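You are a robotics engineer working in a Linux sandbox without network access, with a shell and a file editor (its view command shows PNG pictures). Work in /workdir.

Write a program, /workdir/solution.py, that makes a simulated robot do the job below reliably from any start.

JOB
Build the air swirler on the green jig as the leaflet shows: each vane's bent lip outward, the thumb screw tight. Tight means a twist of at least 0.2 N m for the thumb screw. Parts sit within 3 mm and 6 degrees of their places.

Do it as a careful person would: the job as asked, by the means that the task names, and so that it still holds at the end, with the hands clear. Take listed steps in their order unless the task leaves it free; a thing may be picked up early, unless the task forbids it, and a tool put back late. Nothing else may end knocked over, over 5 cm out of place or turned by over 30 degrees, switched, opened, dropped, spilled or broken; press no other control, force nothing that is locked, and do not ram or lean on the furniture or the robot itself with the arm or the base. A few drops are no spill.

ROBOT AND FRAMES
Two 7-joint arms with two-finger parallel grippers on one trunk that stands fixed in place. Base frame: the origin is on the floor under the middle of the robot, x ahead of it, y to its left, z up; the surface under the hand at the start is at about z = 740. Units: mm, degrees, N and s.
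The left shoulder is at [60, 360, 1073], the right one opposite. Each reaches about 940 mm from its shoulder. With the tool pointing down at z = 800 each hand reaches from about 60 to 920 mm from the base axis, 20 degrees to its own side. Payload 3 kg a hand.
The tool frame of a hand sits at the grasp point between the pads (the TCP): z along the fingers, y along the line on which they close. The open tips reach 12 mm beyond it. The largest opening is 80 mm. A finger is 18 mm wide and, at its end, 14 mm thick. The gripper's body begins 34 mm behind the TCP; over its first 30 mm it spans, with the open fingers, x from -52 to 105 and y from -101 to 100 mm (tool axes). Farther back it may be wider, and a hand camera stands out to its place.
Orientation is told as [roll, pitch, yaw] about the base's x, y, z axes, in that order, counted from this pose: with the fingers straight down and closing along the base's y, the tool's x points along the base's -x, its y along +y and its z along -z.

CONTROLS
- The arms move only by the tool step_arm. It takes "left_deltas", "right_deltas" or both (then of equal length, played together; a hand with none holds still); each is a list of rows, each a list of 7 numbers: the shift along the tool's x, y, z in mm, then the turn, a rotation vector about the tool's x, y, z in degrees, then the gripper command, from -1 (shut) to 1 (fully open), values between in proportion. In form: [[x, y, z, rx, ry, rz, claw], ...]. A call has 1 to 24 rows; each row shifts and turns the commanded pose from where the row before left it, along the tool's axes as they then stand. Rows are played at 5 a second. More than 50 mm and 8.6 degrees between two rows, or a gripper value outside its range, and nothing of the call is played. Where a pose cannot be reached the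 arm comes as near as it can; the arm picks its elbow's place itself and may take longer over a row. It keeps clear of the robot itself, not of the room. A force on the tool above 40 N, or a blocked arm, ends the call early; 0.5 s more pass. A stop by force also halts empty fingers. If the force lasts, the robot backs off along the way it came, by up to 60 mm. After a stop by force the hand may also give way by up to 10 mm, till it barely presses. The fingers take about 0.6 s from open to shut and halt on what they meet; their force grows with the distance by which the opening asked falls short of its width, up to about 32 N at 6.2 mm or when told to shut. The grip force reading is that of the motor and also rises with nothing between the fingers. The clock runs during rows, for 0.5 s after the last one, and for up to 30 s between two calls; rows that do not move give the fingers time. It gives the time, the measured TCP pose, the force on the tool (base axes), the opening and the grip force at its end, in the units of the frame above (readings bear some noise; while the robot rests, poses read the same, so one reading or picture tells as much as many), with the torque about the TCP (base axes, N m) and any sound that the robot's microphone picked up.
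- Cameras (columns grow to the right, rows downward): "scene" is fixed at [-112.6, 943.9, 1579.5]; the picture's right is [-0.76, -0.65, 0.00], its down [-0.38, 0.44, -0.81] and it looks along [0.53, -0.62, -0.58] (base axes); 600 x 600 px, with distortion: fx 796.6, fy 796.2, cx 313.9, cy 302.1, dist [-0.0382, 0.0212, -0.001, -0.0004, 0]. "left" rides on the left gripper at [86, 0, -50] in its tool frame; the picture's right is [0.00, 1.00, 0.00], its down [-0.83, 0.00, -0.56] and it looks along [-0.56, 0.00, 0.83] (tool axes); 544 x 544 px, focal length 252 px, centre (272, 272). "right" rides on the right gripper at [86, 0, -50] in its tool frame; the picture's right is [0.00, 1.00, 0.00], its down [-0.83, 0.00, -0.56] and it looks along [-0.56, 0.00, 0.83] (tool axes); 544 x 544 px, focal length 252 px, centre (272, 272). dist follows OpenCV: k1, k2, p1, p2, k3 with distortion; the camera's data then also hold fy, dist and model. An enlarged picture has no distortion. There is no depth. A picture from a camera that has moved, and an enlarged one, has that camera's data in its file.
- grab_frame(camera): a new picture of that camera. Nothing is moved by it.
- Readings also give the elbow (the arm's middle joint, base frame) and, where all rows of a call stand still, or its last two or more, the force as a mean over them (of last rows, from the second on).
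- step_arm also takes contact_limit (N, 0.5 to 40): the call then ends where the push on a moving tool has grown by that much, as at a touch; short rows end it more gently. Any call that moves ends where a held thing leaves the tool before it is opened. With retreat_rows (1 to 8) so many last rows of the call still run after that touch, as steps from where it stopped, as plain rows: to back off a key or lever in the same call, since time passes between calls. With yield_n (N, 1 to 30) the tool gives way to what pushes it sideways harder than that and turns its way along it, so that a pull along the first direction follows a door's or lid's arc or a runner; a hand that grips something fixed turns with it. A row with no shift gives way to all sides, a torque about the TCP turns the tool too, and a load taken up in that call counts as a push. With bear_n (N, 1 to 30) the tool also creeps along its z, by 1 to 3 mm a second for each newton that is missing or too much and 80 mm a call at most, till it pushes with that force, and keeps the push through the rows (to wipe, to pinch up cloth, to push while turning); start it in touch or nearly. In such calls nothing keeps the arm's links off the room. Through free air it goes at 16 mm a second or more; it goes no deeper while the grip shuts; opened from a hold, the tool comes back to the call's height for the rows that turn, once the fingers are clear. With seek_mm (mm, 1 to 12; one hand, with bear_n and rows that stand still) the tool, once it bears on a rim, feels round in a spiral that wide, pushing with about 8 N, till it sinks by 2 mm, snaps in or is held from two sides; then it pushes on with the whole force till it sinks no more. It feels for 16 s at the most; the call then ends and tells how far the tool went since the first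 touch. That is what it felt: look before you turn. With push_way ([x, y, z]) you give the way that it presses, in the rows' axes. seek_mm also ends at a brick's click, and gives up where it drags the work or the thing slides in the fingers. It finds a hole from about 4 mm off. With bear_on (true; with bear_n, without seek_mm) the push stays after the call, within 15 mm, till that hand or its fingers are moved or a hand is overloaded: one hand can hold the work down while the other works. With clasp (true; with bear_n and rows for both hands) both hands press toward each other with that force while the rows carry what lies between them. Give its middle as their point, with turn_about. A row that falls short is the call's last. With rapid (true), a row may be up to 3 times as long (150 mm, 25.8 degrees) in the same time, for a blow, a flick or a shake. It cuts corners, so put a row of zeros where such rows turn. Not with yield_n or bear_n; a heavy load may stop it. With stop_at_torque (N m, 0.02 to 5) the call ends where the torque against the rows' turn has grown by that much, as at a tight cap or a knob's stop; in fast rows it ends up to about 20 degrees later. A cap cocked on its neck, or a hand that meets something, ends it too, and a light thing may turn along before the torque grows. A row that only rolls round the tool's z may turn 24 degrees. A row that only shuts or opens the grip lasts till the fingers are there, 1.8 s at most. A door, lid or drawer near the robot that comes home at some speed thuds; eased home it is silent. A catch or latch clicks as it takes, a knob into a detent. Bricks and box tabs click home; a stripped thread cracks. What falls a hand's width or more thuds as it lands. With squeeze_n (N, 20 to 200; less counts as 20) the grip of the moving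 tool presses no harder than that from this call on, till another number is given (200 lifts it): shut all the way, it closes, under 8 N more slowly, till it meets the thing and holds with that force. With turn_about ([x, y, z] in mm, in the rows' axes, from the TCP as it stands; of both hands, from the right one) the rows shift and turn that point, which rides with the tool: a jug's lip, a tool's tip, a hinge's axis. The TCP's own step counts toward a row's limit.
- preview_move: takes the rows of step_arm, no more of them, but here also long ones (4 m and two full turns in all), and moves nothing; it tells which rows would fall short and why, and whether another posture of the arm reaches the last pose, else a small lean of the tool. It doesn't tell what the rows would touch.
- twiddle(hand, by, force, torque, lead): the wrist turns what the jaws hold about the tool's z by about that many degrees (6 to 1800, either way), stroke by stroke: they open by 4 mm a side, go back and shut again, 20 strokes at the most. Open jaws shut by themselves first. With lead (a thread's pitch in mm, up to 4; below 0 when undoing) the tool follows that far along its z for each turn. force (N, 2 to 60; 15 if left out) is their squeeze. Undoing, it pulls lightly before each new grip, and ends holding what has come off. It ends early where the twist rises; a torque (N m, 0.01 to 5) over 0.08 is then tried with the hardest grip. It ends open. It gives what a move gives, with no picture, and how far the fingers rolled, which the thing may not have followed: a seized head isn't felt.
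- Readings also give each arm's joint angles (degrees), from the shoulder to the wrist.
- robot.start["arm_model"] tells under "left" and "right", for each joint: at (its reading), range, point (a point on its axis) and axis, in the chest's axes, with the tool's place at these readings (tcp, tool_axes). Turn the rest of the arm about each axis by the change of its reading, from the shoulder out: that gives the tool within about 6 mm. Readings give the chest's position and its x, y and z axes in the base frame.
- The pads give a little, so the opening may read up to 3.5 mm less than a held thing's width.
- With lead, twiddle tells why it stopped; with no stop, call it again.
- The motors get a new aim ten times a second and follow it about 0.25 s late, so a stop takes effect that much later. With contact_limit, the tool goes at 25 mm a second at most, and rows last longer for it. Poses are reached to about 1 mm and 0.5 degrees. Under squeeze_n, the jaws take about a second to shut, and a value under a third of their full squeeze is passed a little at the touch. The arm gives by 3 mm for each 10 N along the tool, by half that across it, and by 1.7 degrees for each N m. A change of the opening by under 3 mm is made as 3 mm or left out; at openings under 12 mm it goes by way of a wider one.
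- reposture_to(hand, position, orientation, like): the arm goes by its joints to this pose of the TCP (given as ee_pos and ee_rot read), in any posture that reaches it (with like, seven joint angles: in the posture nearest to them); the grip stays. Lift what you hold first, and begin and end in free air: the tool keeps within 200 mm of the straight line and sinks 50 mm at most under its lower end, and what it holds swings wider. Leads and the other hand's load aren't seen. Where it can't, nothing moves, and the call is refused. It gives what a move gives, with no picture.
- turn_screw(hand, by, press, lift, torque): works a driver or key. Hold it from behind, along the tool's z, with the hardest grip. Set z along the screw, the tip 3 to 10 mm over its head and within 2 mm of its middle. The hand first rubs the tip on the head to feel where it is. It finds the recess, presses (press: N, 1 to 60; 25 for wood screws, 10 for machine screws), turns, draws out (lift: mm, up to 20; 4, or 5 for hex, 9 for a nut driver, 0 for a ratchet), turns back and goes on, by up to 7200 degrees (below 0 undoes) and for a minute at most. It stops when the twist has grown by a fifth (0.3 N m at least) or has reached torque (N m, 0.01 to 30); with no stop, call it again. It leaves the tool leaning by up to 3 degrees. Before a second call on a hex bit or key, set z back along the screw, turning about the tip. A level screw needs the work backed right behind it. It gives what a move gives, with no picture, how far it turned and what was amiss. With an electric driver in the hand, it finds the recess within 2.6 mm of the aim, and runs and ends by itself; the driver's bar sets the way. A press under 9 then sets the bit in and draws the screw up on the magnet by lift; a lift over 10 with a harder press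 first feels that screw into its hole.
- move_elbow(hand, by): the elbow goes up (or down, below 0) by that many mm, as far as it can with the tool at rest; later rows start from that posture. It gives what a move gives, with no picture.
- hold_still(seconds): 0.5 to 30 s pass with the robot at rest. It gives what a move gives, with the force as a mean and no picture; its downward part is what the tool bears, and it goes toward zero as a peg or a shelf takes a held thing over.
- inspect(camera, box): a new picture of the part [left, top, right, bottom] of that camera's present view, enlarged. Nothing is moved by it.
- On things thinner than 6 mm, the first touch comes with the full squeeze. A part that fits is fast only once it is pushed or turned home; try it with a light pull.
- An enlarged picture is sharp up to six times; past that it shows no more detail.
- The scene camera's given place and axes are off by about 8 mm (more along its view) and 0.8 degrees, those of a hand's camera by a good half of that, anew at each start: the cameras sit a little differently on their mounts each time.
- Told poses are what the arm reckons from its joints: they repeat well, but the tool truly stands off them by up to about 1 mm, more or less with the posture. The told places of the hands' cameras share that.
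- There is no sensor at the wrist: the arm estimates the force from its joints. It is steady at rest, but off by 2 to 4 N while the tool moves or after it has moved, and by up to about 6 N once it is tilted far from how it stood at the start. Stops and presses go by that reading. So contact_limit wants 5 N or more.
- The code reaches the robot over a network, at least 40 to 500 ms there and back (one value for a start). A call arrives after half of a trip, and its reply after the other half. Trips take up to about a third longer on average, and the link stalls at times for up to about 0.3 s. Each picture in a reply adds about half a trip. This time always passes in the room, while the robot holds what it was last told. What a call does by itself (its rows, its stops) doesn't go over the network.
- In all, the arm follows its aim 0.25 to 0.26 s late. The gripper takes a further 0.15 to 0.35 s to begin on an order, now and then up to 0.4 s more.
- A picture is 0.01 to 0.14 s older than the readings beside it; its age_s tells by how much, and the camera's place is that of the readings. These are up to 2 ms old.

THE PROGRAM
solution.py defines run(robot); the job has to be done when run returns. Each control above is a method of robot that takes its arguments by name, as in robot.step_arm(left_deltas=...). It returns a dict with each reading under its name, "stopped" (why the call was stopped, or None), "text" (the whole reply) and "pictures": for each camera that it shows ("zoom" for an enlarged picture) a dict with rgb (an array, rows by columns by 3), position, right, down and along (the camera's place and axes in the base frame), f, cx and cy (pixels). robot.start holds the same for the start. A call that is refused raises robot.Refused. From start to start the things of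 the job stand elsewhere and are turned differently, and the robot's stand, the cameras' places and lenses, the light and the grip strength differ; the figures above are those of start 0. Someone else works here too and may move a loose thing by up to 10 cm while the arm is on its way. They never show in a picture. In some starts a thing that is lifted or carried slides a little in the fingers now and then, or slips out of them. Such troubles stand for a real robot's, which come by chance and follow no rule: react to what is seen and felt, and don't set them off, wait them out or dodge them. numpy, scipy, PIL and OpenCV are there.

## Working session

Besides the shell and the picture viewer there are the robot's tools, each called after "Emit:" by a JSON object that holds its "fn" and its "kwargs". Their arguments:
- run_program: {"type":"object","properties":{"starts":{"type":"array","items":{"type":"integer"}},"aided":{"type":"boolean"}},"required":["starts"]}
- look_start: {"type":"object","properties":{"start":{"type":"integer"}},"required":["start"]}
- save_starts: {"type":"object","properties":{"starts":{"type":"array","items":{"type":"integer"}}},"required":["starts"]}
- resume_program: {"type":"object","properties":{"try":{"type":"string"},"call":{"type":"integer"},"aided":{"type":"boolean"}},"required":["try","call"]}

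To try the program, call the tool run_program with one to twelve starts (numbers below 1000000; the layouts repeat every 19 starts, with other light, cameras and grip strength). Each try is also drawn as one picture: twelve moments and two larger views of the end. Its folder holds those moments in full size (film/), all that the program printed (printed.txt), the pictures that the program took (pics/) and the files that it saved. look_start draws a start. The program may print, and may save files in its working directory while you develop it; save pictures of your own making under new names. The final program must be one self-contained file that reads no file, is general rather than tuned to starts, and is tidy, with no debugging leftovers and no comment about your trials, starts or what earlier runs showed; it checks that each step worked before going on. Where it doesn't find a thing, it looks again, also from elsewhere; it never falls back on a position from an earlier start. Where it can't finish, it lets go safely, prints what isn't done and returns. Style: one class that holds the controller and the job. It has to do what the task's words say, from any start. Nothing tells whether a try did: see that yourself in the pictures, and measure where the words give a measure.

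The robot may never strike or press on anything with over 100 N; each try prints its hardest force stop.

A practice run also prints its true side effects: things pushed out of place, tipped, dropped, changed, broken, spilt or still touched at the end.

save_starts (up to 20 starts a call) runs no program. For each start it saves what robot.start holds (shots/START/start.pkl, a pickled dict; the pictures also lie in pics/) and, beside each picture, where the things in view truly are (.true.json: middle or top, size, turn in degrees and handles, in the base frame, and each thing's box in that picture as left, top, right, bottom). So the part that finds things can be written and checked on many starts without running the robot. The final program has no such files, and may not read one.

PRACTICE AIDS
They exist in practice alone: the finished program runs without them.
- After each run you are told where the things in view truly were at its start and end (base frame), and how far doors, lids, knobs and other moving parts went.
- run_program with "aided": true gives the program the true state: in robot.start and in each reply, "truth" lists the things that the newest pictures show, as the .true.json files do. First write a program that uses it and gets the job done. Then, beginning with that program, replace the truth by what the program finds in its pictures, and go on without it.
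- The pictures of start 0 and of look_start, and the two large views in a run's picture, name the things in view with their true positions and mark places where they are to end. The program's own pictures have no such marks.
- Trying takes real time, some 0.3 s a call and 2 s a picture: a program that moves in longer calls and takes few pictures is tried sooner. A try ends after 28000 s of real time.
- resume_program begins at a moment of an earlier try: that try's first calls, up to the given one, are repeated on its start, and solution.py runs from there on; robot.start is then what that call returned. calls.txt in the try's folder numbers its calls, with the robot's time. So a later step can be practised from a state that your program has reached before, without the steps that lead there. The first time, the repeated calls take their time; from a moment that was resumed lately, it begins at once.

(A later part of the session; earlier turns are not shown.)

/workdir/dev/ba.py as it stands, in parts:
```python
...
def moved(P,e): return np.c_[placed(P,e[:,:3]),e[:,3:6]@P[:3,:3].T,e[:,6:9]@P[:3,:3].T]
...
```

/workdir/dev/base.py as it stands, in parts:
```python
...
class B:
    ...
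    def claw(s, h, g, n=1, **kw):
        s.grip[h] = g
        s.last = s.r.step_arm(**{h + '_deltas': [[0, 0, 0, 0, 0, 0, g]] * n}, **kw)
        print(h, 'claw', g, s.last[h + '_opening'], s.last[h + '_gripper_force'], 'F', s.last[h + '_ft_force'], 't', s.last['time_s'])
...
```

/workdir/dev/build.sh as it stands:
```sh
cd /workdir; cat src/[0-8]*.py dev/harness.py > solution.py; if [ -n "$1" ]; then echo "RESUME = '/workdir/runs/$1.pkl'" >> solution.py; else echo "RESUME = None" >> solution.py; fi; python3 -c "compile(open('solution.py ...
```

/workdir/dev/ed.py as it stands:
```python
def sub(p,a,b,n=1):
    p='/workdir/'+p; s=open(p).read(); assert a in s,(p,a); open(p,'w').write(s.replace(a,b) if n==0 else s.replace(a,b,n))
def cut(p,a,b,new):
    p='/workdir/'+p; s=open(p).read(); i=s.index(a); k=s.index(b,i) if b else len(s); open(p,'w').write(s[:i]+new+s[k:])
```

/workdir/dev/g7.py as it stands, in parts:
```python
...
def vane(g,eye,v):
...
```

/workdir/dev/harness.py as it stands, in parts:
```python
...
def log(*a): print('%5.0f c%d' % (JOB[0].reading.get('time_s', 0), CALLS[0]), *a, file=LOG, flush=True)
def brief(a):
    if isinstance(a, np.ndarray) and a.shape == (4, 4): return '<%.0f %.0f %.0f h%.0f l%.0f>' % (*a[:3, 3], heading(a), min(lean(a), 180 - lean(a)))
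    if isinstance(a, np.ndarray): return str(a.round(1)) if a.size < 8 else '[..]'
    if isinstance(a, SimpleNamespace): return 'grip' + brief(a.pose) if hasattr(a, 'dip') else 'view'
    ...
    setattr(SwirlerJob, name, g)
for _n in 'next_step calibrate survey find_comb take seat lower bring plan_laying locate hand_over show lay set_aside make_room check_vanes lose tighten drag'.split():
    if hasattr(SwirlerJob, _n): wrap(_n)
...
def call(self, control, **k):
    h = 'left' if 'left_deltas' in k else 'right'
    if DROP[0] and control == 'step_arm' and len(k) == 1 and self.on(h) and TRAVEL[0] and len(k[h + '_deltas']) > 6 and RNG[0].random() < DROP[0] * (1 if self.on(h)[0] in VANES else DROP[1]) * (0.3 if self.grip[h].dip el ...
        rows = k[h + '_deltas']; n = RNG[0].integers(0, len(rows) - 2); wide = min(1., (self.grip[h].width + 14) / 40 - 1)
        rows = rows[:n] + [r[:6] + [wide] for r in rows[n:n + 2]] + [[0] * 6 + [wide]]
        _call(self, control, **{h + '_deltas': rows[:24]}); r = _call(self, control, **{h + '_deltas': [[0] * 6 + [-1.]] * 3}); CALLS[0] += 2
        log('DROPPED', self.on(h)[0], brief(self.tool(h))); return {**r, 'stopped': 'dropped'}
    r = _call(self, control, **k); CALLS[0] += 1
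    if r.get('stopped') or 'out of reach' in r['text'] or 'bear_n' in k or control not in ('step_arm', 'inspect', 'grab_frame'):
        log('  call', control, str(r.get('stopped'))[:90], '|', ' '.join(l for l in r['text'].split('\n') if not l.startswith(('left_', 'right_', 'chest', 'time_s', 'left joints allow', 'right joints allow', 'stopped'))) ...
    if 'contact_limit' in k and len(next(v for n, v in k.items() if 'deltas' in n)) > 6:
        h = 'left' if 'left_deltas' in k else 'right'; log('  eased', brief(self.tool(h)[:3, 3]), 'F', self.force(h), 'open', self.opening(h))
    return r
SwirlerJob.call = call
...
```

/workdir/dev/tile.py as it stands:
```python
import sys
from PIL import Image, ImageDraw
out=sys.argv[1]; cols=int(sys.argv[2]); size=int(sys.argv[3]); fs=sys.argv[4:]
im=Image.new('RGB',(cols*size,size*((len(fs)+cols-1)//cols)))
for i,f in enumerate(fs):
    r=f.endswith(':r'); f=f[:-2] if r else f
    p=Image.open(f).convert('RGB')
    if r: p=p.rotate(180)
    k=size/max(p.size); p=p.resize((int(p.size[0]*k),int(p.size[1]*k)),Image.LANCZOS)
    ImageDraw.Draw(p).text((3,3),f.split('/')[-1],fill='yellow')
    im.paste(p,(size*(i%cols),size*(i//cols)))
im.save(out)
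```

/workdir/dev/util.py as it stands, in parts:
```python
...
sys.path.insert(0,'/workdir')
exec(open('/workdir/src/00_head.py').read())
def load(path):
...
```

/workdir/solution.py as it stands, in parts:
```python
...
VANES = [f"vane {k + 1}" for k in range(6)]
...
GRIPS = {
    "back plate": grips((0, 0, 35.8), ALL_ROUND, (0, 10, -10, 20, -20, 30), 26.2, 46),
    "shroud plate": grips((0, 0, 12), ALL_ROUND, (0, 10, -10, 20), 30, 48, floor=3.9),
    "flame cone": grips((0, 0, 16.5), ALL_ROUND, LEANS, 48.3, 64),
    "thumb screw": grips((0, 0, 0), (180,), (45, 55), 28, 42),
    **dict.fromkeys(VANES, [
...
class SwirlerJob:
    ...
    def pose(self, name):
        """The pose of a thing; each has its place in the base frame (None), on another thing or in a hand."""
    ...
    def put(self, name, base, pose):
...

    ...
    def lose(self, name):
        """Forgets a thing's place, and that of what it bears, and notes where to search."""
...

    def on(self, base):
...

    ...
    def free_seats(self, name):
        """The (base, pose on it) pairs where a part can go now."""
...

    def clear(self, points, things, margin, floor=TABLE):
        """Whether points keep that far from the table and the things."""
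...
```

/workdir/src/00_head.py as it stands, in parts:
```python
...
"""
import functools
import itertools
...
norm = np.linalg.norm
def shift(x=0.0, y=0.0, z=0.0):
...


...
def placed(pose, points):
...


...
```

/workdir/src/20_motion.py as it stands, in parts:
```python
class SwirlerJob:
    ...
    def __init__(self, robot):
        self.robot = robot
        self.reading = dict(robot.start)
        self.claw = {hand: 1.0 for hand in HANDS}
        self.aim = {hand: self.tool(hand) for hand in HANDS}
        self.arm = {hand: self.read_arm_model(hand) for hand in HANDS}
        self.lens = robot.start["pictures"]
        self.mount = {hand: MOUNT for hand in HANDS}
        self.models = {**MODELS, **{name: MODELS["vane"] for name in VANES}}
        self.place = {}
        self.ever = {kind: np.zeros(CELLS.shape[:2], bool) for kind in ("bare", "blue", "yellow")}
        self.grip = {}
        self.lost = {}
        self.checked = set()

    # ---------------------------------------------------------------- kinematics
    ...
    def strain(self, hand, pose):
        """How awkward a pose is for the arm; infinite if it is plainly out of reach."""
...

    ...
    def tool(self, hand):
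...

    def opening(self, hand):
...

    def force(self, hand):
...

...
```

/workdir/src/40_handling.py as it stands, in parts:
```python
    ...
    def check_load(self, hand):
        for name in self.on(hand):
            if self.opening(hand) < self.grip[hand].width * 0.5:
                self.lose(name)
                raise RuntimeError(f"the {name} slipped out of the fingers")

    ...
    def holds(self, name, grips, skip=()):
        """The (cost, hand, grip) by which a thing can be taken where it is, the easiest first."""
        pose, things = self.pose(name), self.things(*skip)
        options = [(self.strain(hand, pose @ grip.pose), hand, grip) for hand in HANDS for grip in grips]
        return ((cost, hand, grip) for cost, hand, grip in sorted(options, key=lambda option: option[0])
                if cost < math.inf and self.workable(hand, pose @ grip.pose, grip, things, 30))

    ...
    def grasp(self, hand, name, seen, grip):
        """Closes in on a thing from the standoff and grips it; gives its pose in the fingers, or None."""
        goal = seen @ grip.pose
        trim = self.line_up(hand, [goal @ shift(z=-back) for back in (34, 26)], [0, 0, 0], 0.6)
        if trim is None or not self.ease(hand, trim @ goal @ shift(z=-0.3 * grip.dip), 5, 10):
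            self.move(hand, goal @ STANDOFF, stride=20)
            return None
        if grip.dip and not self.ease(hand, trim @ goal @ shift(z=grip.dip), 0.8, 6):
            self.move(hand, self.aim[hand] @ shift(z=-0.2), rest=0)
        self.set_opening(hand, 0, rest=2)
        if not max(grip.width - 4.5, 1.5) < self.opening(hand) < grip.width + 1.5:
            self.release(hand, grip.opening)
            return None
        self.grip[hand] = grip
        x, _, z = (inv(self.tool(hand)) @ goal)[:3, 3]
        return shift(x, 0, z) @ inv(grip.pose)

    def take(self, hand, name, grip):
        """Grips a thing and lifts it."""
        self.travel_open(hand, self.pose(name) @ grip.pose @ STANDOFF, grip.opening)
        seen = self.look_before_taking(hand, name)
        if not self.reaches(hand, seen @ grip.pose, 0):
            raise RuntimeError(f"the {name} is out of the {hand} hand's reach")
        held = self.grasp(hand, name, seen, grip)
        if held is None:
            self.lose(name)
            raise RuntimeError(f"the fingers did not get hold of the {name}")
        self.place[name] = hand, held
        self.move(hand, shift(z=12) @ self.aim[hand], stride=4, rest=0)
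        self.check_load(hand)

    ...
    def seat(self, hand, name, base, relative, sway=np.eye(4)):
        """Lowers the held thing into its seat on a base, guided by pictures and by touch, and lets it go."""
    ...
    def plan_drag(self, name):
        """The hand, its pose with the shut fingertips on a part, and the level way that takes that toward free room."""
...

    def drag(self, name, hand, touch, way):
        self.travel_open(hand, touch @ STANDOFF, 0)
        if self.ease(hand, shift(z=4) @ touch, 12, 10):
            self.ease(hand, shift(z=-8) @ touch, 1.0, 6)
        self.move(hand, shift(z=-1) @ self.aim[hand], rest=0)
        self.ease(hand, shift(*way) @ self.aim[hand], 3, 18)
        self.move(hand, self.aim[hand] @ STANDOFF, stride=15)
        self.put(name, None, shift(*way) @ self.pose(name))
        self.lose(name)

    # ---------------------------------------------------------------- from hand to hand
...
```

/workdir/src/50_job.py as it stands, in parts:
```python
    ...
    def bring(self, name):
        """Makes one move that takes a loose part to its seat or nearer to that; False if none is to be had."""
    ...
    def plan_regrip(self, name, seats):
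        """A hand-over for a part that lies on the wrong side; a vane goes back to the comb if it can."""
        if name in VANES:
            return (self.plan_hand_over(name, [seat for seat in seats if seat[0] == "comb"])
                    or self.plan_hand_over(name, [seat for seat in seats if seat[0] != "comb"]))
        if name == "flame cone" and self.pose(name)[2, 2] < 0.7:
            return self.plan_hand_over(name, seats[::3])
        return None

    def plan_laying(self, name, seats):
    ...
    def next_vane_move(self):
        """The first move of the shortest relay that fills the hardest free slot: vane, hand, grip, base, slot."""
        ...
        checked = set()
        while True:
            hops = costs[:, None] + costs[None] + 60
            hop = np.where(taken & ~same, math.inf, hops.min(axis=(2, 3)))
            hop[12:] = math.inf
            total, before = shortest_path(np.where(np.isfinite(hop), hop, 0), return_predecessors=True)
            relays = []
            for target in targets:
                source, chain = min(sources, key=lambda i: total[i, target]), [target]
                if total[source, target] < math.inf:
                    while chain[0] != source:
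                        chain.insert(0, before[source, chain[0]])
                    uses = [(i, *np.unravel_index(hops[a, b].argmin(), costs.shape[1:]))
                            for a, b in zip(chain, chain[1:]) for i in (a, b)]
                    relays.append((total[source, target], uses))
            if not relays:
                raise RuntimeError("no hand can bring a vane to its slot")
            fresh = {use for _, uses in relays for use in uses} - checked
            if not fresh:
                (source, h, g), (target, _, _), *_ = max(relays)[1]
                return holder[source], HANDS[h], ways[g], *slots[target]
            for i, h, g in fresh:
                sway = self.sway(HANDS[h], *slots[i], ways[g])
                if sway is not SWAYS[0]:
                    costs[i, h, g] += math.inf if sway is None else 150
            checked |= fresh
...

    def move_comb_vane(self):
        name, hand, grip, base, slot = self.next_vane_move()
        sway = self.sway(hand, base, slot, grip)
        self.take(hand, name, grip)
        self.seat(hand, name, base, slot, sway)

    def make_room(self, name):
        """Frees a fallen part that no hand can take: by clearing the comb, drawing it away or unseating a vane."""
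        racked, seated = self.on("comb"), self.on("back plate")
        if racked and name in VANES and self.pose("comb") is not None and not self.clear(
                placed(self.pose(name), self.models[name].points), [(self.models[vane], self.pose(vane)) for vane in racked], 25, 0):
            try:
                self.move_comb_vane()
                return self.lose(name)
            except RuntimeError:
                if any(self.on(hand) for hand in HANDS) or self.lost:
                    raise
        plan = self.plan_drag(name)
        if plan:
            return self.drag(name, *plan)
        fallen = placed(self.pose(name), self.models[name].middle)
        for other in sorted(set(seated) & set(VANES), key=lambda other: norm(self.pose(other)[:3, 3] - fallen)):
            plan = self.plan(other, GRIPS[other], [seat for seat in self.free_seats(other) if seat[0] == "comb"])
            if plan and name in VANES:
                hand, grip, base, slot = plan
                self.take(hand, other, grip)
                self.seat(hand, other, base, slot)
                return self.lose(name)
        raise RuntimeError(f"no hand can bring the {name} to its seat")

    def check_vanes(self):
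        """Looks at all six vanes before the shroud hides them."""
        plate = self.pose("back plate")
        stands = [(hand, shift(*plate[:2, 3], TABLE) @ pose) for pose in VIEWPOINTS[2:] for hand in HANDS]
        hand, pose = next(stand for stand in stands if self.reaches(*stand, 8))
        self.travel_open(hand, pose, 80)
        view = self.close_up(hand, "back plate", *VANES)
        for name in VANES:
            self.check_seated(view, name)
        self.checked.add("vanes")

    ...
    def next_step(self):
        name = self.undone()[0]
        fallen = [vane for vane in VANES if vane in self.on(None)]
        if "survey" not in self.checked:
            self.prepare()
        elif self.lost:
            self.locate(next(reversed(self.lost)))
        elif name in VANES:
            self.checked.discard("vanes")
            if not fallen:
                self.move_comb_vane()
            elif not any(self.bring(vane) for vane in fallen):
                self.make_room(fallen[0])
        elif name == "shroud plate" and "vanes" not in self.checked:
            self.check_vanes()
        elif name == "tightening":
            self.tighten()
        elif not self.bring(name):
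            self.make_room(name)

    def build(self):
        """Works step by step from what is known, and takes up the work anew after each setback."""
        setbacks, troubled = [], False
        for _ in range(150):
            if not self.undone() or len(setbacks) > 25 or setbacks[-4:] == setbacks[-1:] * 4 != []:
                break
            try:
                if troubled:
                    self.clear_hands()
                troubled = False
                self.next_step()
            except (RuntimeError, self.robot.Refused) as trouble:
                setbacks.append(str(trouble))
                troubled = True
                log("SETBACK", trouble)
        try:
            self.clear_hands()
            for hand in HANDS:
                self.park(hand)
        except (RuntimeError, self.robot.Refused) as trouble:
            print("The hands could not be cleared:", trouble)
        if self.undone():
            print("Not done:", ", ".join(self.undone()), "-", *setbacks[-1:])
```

Emit:
{"fn": "resume_program", "kwargs": {"try": "016_start56", "call": 157}}

```text
start 56: the program ran to its end; ended at 530 s after 137 calls; force stops 0; side effects: none; picture: runs/023_start56/film.png
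truly, at the start (base frame, mm): back plate middle [502.0, 157.0, 773.0], turned 45.0 degrees; swirl vane middle [580.0, 1.0, 769.0], turned -30.0 degrees; swirl vane middle [562.0, -30.0, 769.0], turned -30.0 degrees; swirl vane middle [544.0, -61.0, 769.0], turned -30.0 degrees; swirl vane middle [526.0, -92.0, 769.0], turned -30.0 degrees; swirl vane middle [507.0, -124.0, 769.0], turned -30.0 degrees; swirl vane middle [489.0, -155.0, 769.0], turned -30.0 degrees; shroud plate middle [655.0, 420.0, 747.0], turned -147.0 degrees; flame cone middle [832.0, 79.0, 750.0], turned -71.0 degrees; thumb screw middle [794.0, -39.0, 754.0], turned -171.0 degrees; vane comb middle [530.0, -78.0, 745.0], turned -120.0 degrees; screw block middle [770.0, -150.0, 754.0], turned -90.0 degrees
truly, at the end (base frame, mm): back plate middle [701.0, 120.0, 785.0], turned 30.0 degrees; swirl vane middle [742.0, 116.0, 781.0], turned 40.0 degrees; swirl vane middle [580.0, 2.0, 769.0], turned -30.0 degrees; swirl vane middle [544.0, -61.0, 769.0], turned -30.0 degrees; swirl vane middle [526.0, -92.0, 769.0], turned -30.0 degrees; swirl vane middle [725.0, 153.0, 781.0], turned 101.0 degrees; swirl vane middle [684.0, 157.0, 781.0], turned 160.0 degrees; shroud plate middle [655.0, 420.0, 747.0], turned -147.0 degrees; flame cone middle [832.0, 79.0, 750.0], turned -71.0 degrees; thumb screw middle [794.0, -39.0, 754.0], turned -171.0 degrees; vane comb middle [530.0, -77.0, 745.0], turned -120.0 degrees; screw block middle [770.0, -150.0, 754.0], turned -90.0 degrees; swirler leaflet middle [1014.0, 48.0, 873.0], turned -93.0 degrees
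CRASH KeyError('stop')
```

```bash
cd /workdir/runs; cut -c1-200 $(ls -d 0* | tail -1)/log.txt | head -120
```

```text
  246 c157 > lose vane 2
  250 c159 > locate vane 2
  262 c167   best v101 vane 2 q0.56 [671.6 100.1 765.2] 661.9 115.8 765.9 -47.2 95.3 -109.9
  276 c175   best v105 vane 2 q0.73 [671.7 100.3 766.4] 661.9 115.8 768.4 -49.4 99.1 -106.2
  276 c175 > bring vane 2
  276 c175 > plan_laying vane 2 [11]
  276 c175 < plan_laying (right grip<22 -7 18 h9 l90> None <470 30 744 h-0 l90>) cpu 1.3
  276 c175 > take right vane 2 grip<22 -7 18 h9 l90>
  296 c179   fit v109 vane 2 q0.87 d 1.4 0.8 -0.2 -0.2 0.2 -0.6 <661 115 768 h-135 l89>
  300 c180   offset [-0.14  0.27 -0.25]
  301 c181   offset [ 0.13 -0.64  0.15]
  302 c182   offset [-0.27  0.36  0.15]
  304 c183   eased [658.3  88.  780.3] F [ 0.99 -0.13  0.  ] open 42.9
  307 c184   call step_arm stopped in row 11 (right hand): the force on the tool changed by as much as was asked; the | 
  307 c184   eased [659.   88.6 775.5] F [ 2.  -0.5  0.3] open 42.9
  311 c187 > lay right vane 2 <470 30 744 h-0 l90>
  312 c188   call step_arm stopped in row 4 (right hand): the held thing left the tool; the commanded pose is now the | 
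  312 c188 > lose vane 2
  312 c188 ! lay RuntimeError('the vane 2 slipped out of the fingers')
  312 c188 ! bring RuntimeError('the vane 2 slipped out of the fingers')
  312 c188 SETBACK the vane 2 slipped out of the fingers
  314 c189 > locate vane 2
  330 c198   best v110 vane 2 q0.69 [656.4  83.4 763.6] 646.5 98.6 766.3 -42.3 100.2 -101.5
  344 c206   best v114 vane 2 q0.68 [656.5  83.  763.4] 646.6 98.3 766.0 -41.2 100.1 -101.0
  344 c206 < locate None cpu 9.7
  344 c206 > bring vane 2
  344 c206 > take right vane 2 grip<6 -10 6 h144 l90>
  361 c210   fit v118 vane 2 q0.76 d 0.8 0.9 -0.7 -0.1 -0.0 -0.0 <645 98 765 h-135 l89>
  364 c211   offset [-0.02 -0.06 -0.22]
  366 c212   offset [-0.3   0.78  0.17]
  367 c213   offset [ 0.1  -0.22  0.17]
  369 c214   eased [645.3  89.6 777.5] F [ 0.89 -0.87  0.08] open 44.5
  372 c215   call step_arm stopped in row 9 (right hand): the force on the tool changed by as much as was asked; the  | 
  372 c215   eased [645.8  90.1 774.1] F [-1.3 -1.2  1.3] open 44.5
  375 c218   call step_arm stopped in row 3 (right hand): the held thing left the tool; the commanded pose is now the | 
  375 c218 > lose vane 2
  375 c218 ! take RuntimeError('the vane 2 slipped out of the fingers')
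  375 c218 ! bring RuntimeError('the vane 2 slipped out of the fingers')
  375 c218 SETBACK the vane 2 slipped out of the fingers
  377 c219 > locate vane 2
  393 c228   best v119 vane 2 q0.57 [665.3  88.9 765.4] 657.7 105.5 767.2 -39.6 103.3 -110.7
  408 c236   best v123 vane 2 q0.66 [665.3  88.5 766.4] 657.7 105.2 768.5 -43.2 104.8 -110.9
  408 c236 < locate None cpu 11.1
  408 c236 > bring vane 2
  408 c236 > plan_laying vane 2 [11]
  408 c236 < plan_laying (right grip<2 -10 18 h9 l90> None <470 30 744 h-0 l90>) cpu 1.5
  408 c236 > take right vane 2 grip<2 -10 18 h9 l90>
  432 c240   fit v127 vane 2 q0.76 d 0.8 1.0 -0.3 -0.3 0.2 -0.7 <657 105 768 h-143 l89>
  435 c241   offset [-0.86 -0.13 -0.3 ]
  436 c242   offset [-0.42  0.24  0.29]
  438 c243   eased [667.4  90.4 779.8] F [ 0.53  1.32 -0.14] open 57.3
  441 c244   call step_arm stopped in row 10 (right hand): the force on the tool changed by as much as was asked; the | 
  441 c244   eased [667.5  90.5 775.7] F [0.6 1.4 0.5] open 57.3
  445 c247 > lay right vane 2 <470 30 744 h-0 l90>
  451 c249   fit v128 vane 2 q0.91 d 0.7 0.5 0.1 -0.5 -0.4 2.1 <470 30 767 h0 l89>
  455 c251   call step_arm stopped in row 10 (right hand): the force on the tool changed by as much as was asked; the | 
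  455 c251   eased [469.6  47.9 753.8] F [ 0.1 -0.4  1.3] open 49.5
  460 c254 < bring True cpu 7.8
  460 c254 > bring vane 2
  460 c254 > take right vane 2 grip<6 -10 6 h144 l90>
  466 c257   fit v129 vane 2 q0.82 d -1.1 -0.1 0.4 0.6 0.4 0.0 <469 31 744 h-0 l89>
  469 c258   offset [-0.18  0.34 -0.85]
  471 c259   offset [-0.27 -0.06  0.15]
  473 c260   eased [473.3  36.3 756.3] F [ 1.18 -0.37  0.1 ] open 45.2
  476 c261   call step_arm stopped in row 9 (right hand): the force on the tool changed by as much as was asked; the  | 
  476 c261   eased [474.1  36.4 752.5] F [ 1.1 -0.2  0. ] open 45.2
  480 c264 > hand_over right vane 2 grip<-2 0 33 h180 l0>
  483 c266   fit v130 vane 2 q0.81 d 0.7 -2.1 -2.0 -1.1 -0.1 0.5 <464 -18 904 h-6 l46>
  491 c271   fit v131 vane 2 q0.86 d 1.3 0.8 1.1 0.2 0.2 -0.3 <466 -17 904 h-7 l46>
  494 c272   offset [ 0.64 -1.99  0.19]
  496 c273   offset [ 0.3  -0.46  0.07]
  498 c274   eased [465.1   6.3 927.2] F [0.25 1.82 0.2 ] open 15.2
  511 c281 > seat left vane 2 comb <-90 0 11 h90 l0>
  515 c283   fit v132 vane 2 q0.69 d -0.3 -0.1 0.2 0.1 -0.1 -0.1 <578 -1 779 h-30 l0>
  515 c283   fit v132 comb q1.00 d 0.7 0.0 1.0 0.2 0.1 0.1 <531 -78 741 h-120 l0>
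  515 c283 > lower left <576 1 785 h150 l0> 7.4 [-0.7 -0.1 32.8]
  516 c284   offset [ 1.17 -1.14  0.4 ]
  518 c285   offset [-0.13 -0.94  0.1 ]
  519 c286   offset [0.57 0.56 0.6 ]
  520 c287   offset [-0.53  0.16 -0.5 ]
  522 c288   offset [ 0.62 -0.32  0.3 ]
  523 c289   offset [-0.73 -0.14  0.2 ]
  526 c290   eased [576.7   0.6 783.9] F [1.76 0.16 1.27] open 2.7
  526 c290   offset [ 1.04 -0.19 -1.2 ]
  526 c290   offset [ 1.04 -0.19 -1.2 ]
  526 c290 < lower True cpu 0.0
  530 c294   fit v133 comb q1.00 d 0.1 -0.0 1.4 0.3 -0.1 0.0 <531 -78 741 h-120 l0>
  530 c294   fit v133 vane 2 q0.82 d -0.3 0.3 0.1 -0.3 -0.2 -0.0 <576 1 752 h-30 l1>
  530 c294 < bring True cpu 1.9
  530 c294 Traceback (most recent call last):
  File "solution.py", line 1841, in go
    job.build(); log('END'); print('END', job.reading['time_s'])
    ~~~~~~~~~^^
  File "solution.py", line 1736, in build
    self.next_step()
    ~~~~~~~~~~~~~~^^
  File "solution.py", line 1863, in limited
    if count[0] > 8 or (not j.lost and not any(v in j.on(None) for v in VANES) and name in j.place and j.place[name][0]): raise KeyError('stop')
                                                                                                                          ^^^^^^^^^^^^^^^^^^^^^^
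KeyError: 'stop'
```

```bash
cd /workdir/runs/023_start56; python3 ../../dev/tile.py /workdir/pics/a.png 4 440 v109.jpg v118.jpg v127.jpg v128.jpg v129.jpg v130.jpg v131.jpg v132.jpg; cat printed.txt | head; sed -n 183,190p calls.txt
```

```text
CRASH KeyError('stop')
183 304.4 s step_arm
184 307.3 s step_arm
185 308.2 s step_arm
186 309.9 s step_arm
187 311.1 s step_arm
188 312.5 s step_arm
189 314.0 s step_arm
190 318.6 s step_arm
```

View /workdir/pics/a.png

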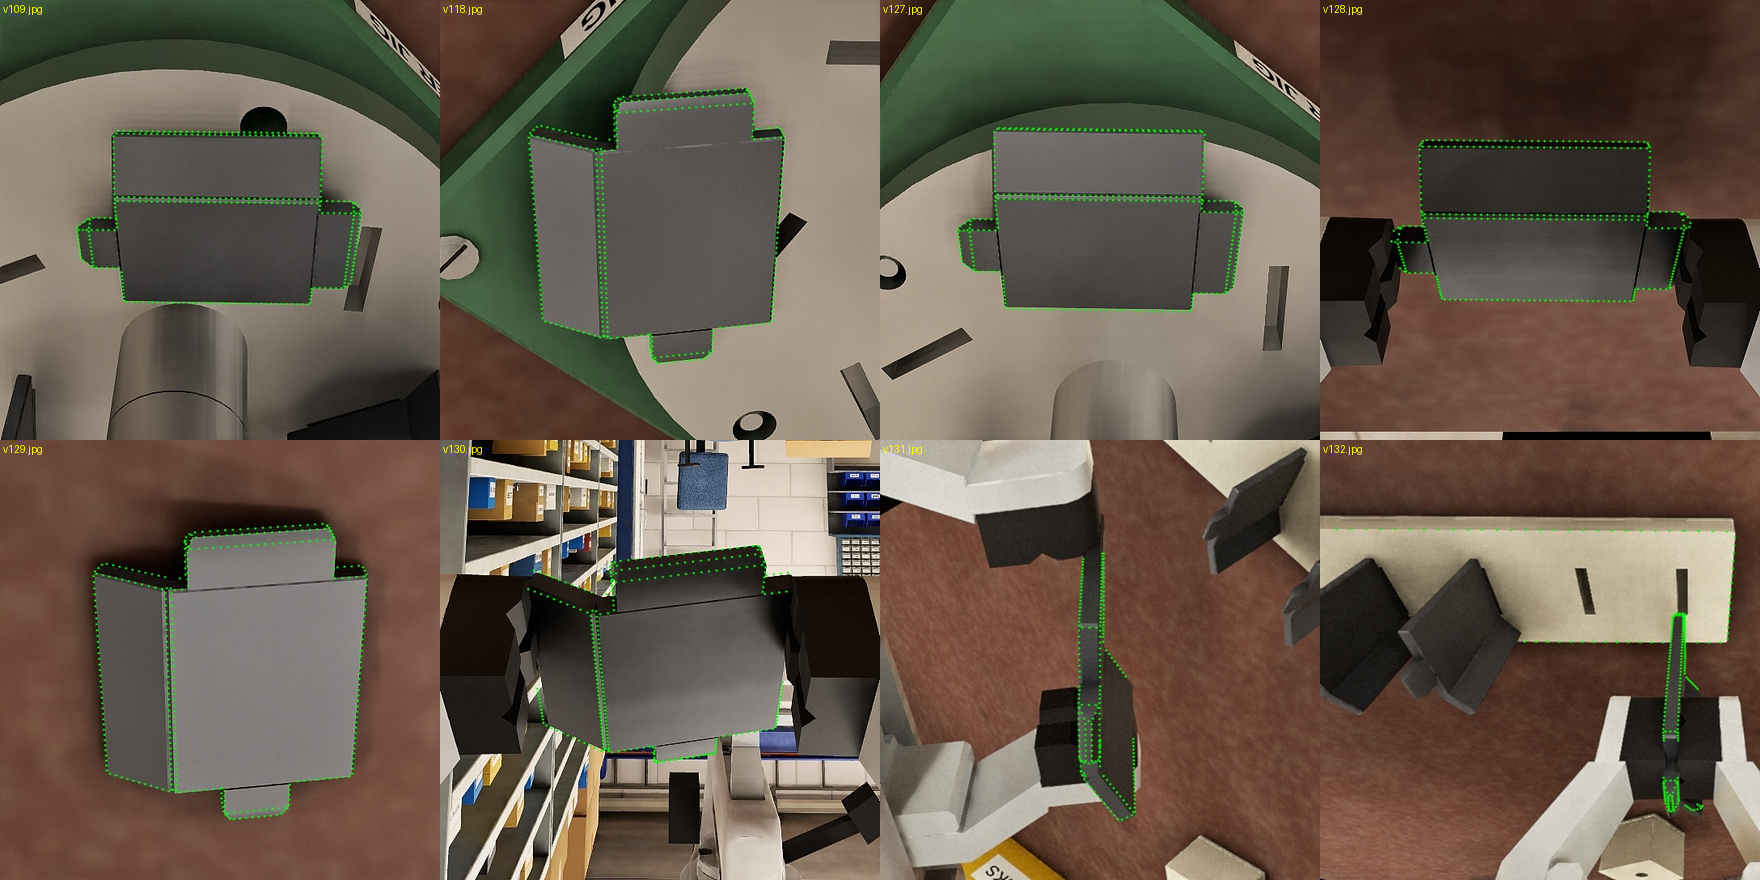

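```bash
cd /workdir/dev; cat > e_tmp.py <<'E'
from ed import *
cut('src/50_job.py','    def move_comb_vane(','    def check_vanes','''    def move_comb_vane(self):
        """Takes a vane from the comb to the back plate or on its way there; False if none can be moved."""
        move = self.next_vane_move()
        if move:
            name, hand, grip, base, slot = move
            sway = self.sway(hand, base, slot, grip)
            self.take(hand, name, grip)
            self.seat(hand, name, base, slot, sway)
        return move is not None

    def unseat_vane(self, near):
        """Takes the seated vane that is nearest to a point back to the comb; False if none can be moved."""
        for name in sorted(set(self.on("back plate")) & set(VANES), key=lambda name: norm(self.pose(name)[:3, 3] - near)):
            plan = self.plan(name, GRIPS[name], [seat for seat in self.free_seats(name) if seat[0] == "comb"])
            if plan:
                hand, grip, base, slot = plan
                self.take(hand, name, grip)
                self.seat(hand, name, base, slot)
                return True
        return False

    def make_room(self, name):
        """Frees a fallen part that no hand can take: by clearing the comb, drawing it away or unseating a vane."""
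        points = placed(self.pose(name), self.models[name].points)
        racked = [(self.models[vane], self.pose(vane)) for vane in self.on("comb")]
        if not (name in VANES and not self.clear(points, racked, 25, 0) and self.move_comb_vane()
                or self.drag(name) or name in VANES and self.unseat_vane(points.mean(0))):
            raise RuntimeError(f"no hand can bring the {name} to its seat")
        self.lose(name)

''')
sub('src/50_job.py','''                source, chain = min(sources, key=lambda i: total[i, target]), [target]
                if total[source, target] < math.inf:''','''                source, chain = min(sources, key=lambda i: total[i, target], default=None), [target]
                if source is not None and total[source, target] < math.inf:''')
sub('src/50_job.py','''                raise RuntimeError("no hand can bring a vane to its slot")
''','''                return None
''')
sub('src/50_job.py','''            if not fallen:
                self.move_comb_vane()
            elif not any(self.bring(vane) for vane in fallen):
                self.make_room(fallen[0])
''','''            if fallen and not any(self.bring(vane) for vane in fallen):
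                self.make_room(fallen[0])
            elif not fallen and not self.move_comb_vane():
                raise RuntimeError("no hand can bring a vane to its slot")
''')
sub('src/50_job.py','len(setbacks) > 25 or setbacks[-4:] == setbacks[-1:] * 4 != []','len(setbacks) > 40 or setbacks[-7:] == setbacks[-1:] * 7 != []')
sub('src/40_handling.py','''    def drag(self, name, hand, touch, way):
''','''    def drag(self, name):
        """Draws a part toward free room with the fingertips; False if they can't get at it."""
        plan = self.plan_drag(name)
        if plan is None:
            return False
        hand, touch, way = plan
''')
sub('src/40_handling.py','''        self.put(name, None, shift(*way) @ self.pose(name))
        self.lose(name)
''','''        self.put(name, None, shift(*way) @ self.pose(name))
        return True
''')
sub('src/40_handling.py','self.aim[hand] @ shift(z=-0.2), rest=0)','self.aim[hand] @ shift(z=0.3), rest=0)')
sub('src/40_handling.py','''            if self.opening(hand) < self.grip[hand].width * 0.5:
''','''            if self.opening(hand) < self.grip[hand].width * 0.5:
                self.misses[name, round(self.grip[hand].width)] += 1
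''')
sub('src/40_handling.py','''        if held is None:
            self.lose(name)
''','''        if held is None:
            self.misses[name, round(grip.width)] += 1
            self.lose(name)
''')
sub('src/40_handling.py','''        options = [(self.strain(hand, pose @ grip.pose), hand, grip) for hand in HANDS for grip in grips]
''','''        options = [(self.strain(hand, pose @ grip.pose) + 6 * self.misses[name, round(grip.width)], hand, grip)
                   for hand in HANDS for grip in grips]
''')
sub('src/20_motion.py','''        self.lost = {}
''','''        self.lost = {}
        self.misses = collections.Counter()
''')
sub('src/00_head.py','import functools','import collections\nimport functools')
sub('dev/harness.py','''log('  eased', brief(self.tool(h)[:3, 3]), 'F', self.force(h), 'open', self.opening(h))''','''log('  eased', brief(self.tool(h)[:3, 3]), 'F', self.force(h), 'open', self.opening(h))
    if control == 'step_arm' and self.claw[h] == -1 and not np.any(np.abs(np.array(k[h + '_deltas'])[:, :6]) > 1e-6) and len(k) == 1: log('  shut', h, self.opening(h))''')
sub('dev/harness.py',"make_room check_vanes","make_room unseat_vane check_vanes")
E
python3 e_tmp.py; sh build.sh; echo "DROP[:] = [0.2, 1.3]" >> ../solution.py; python3 -c "from sim import *"
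```

```text
(no output)
```

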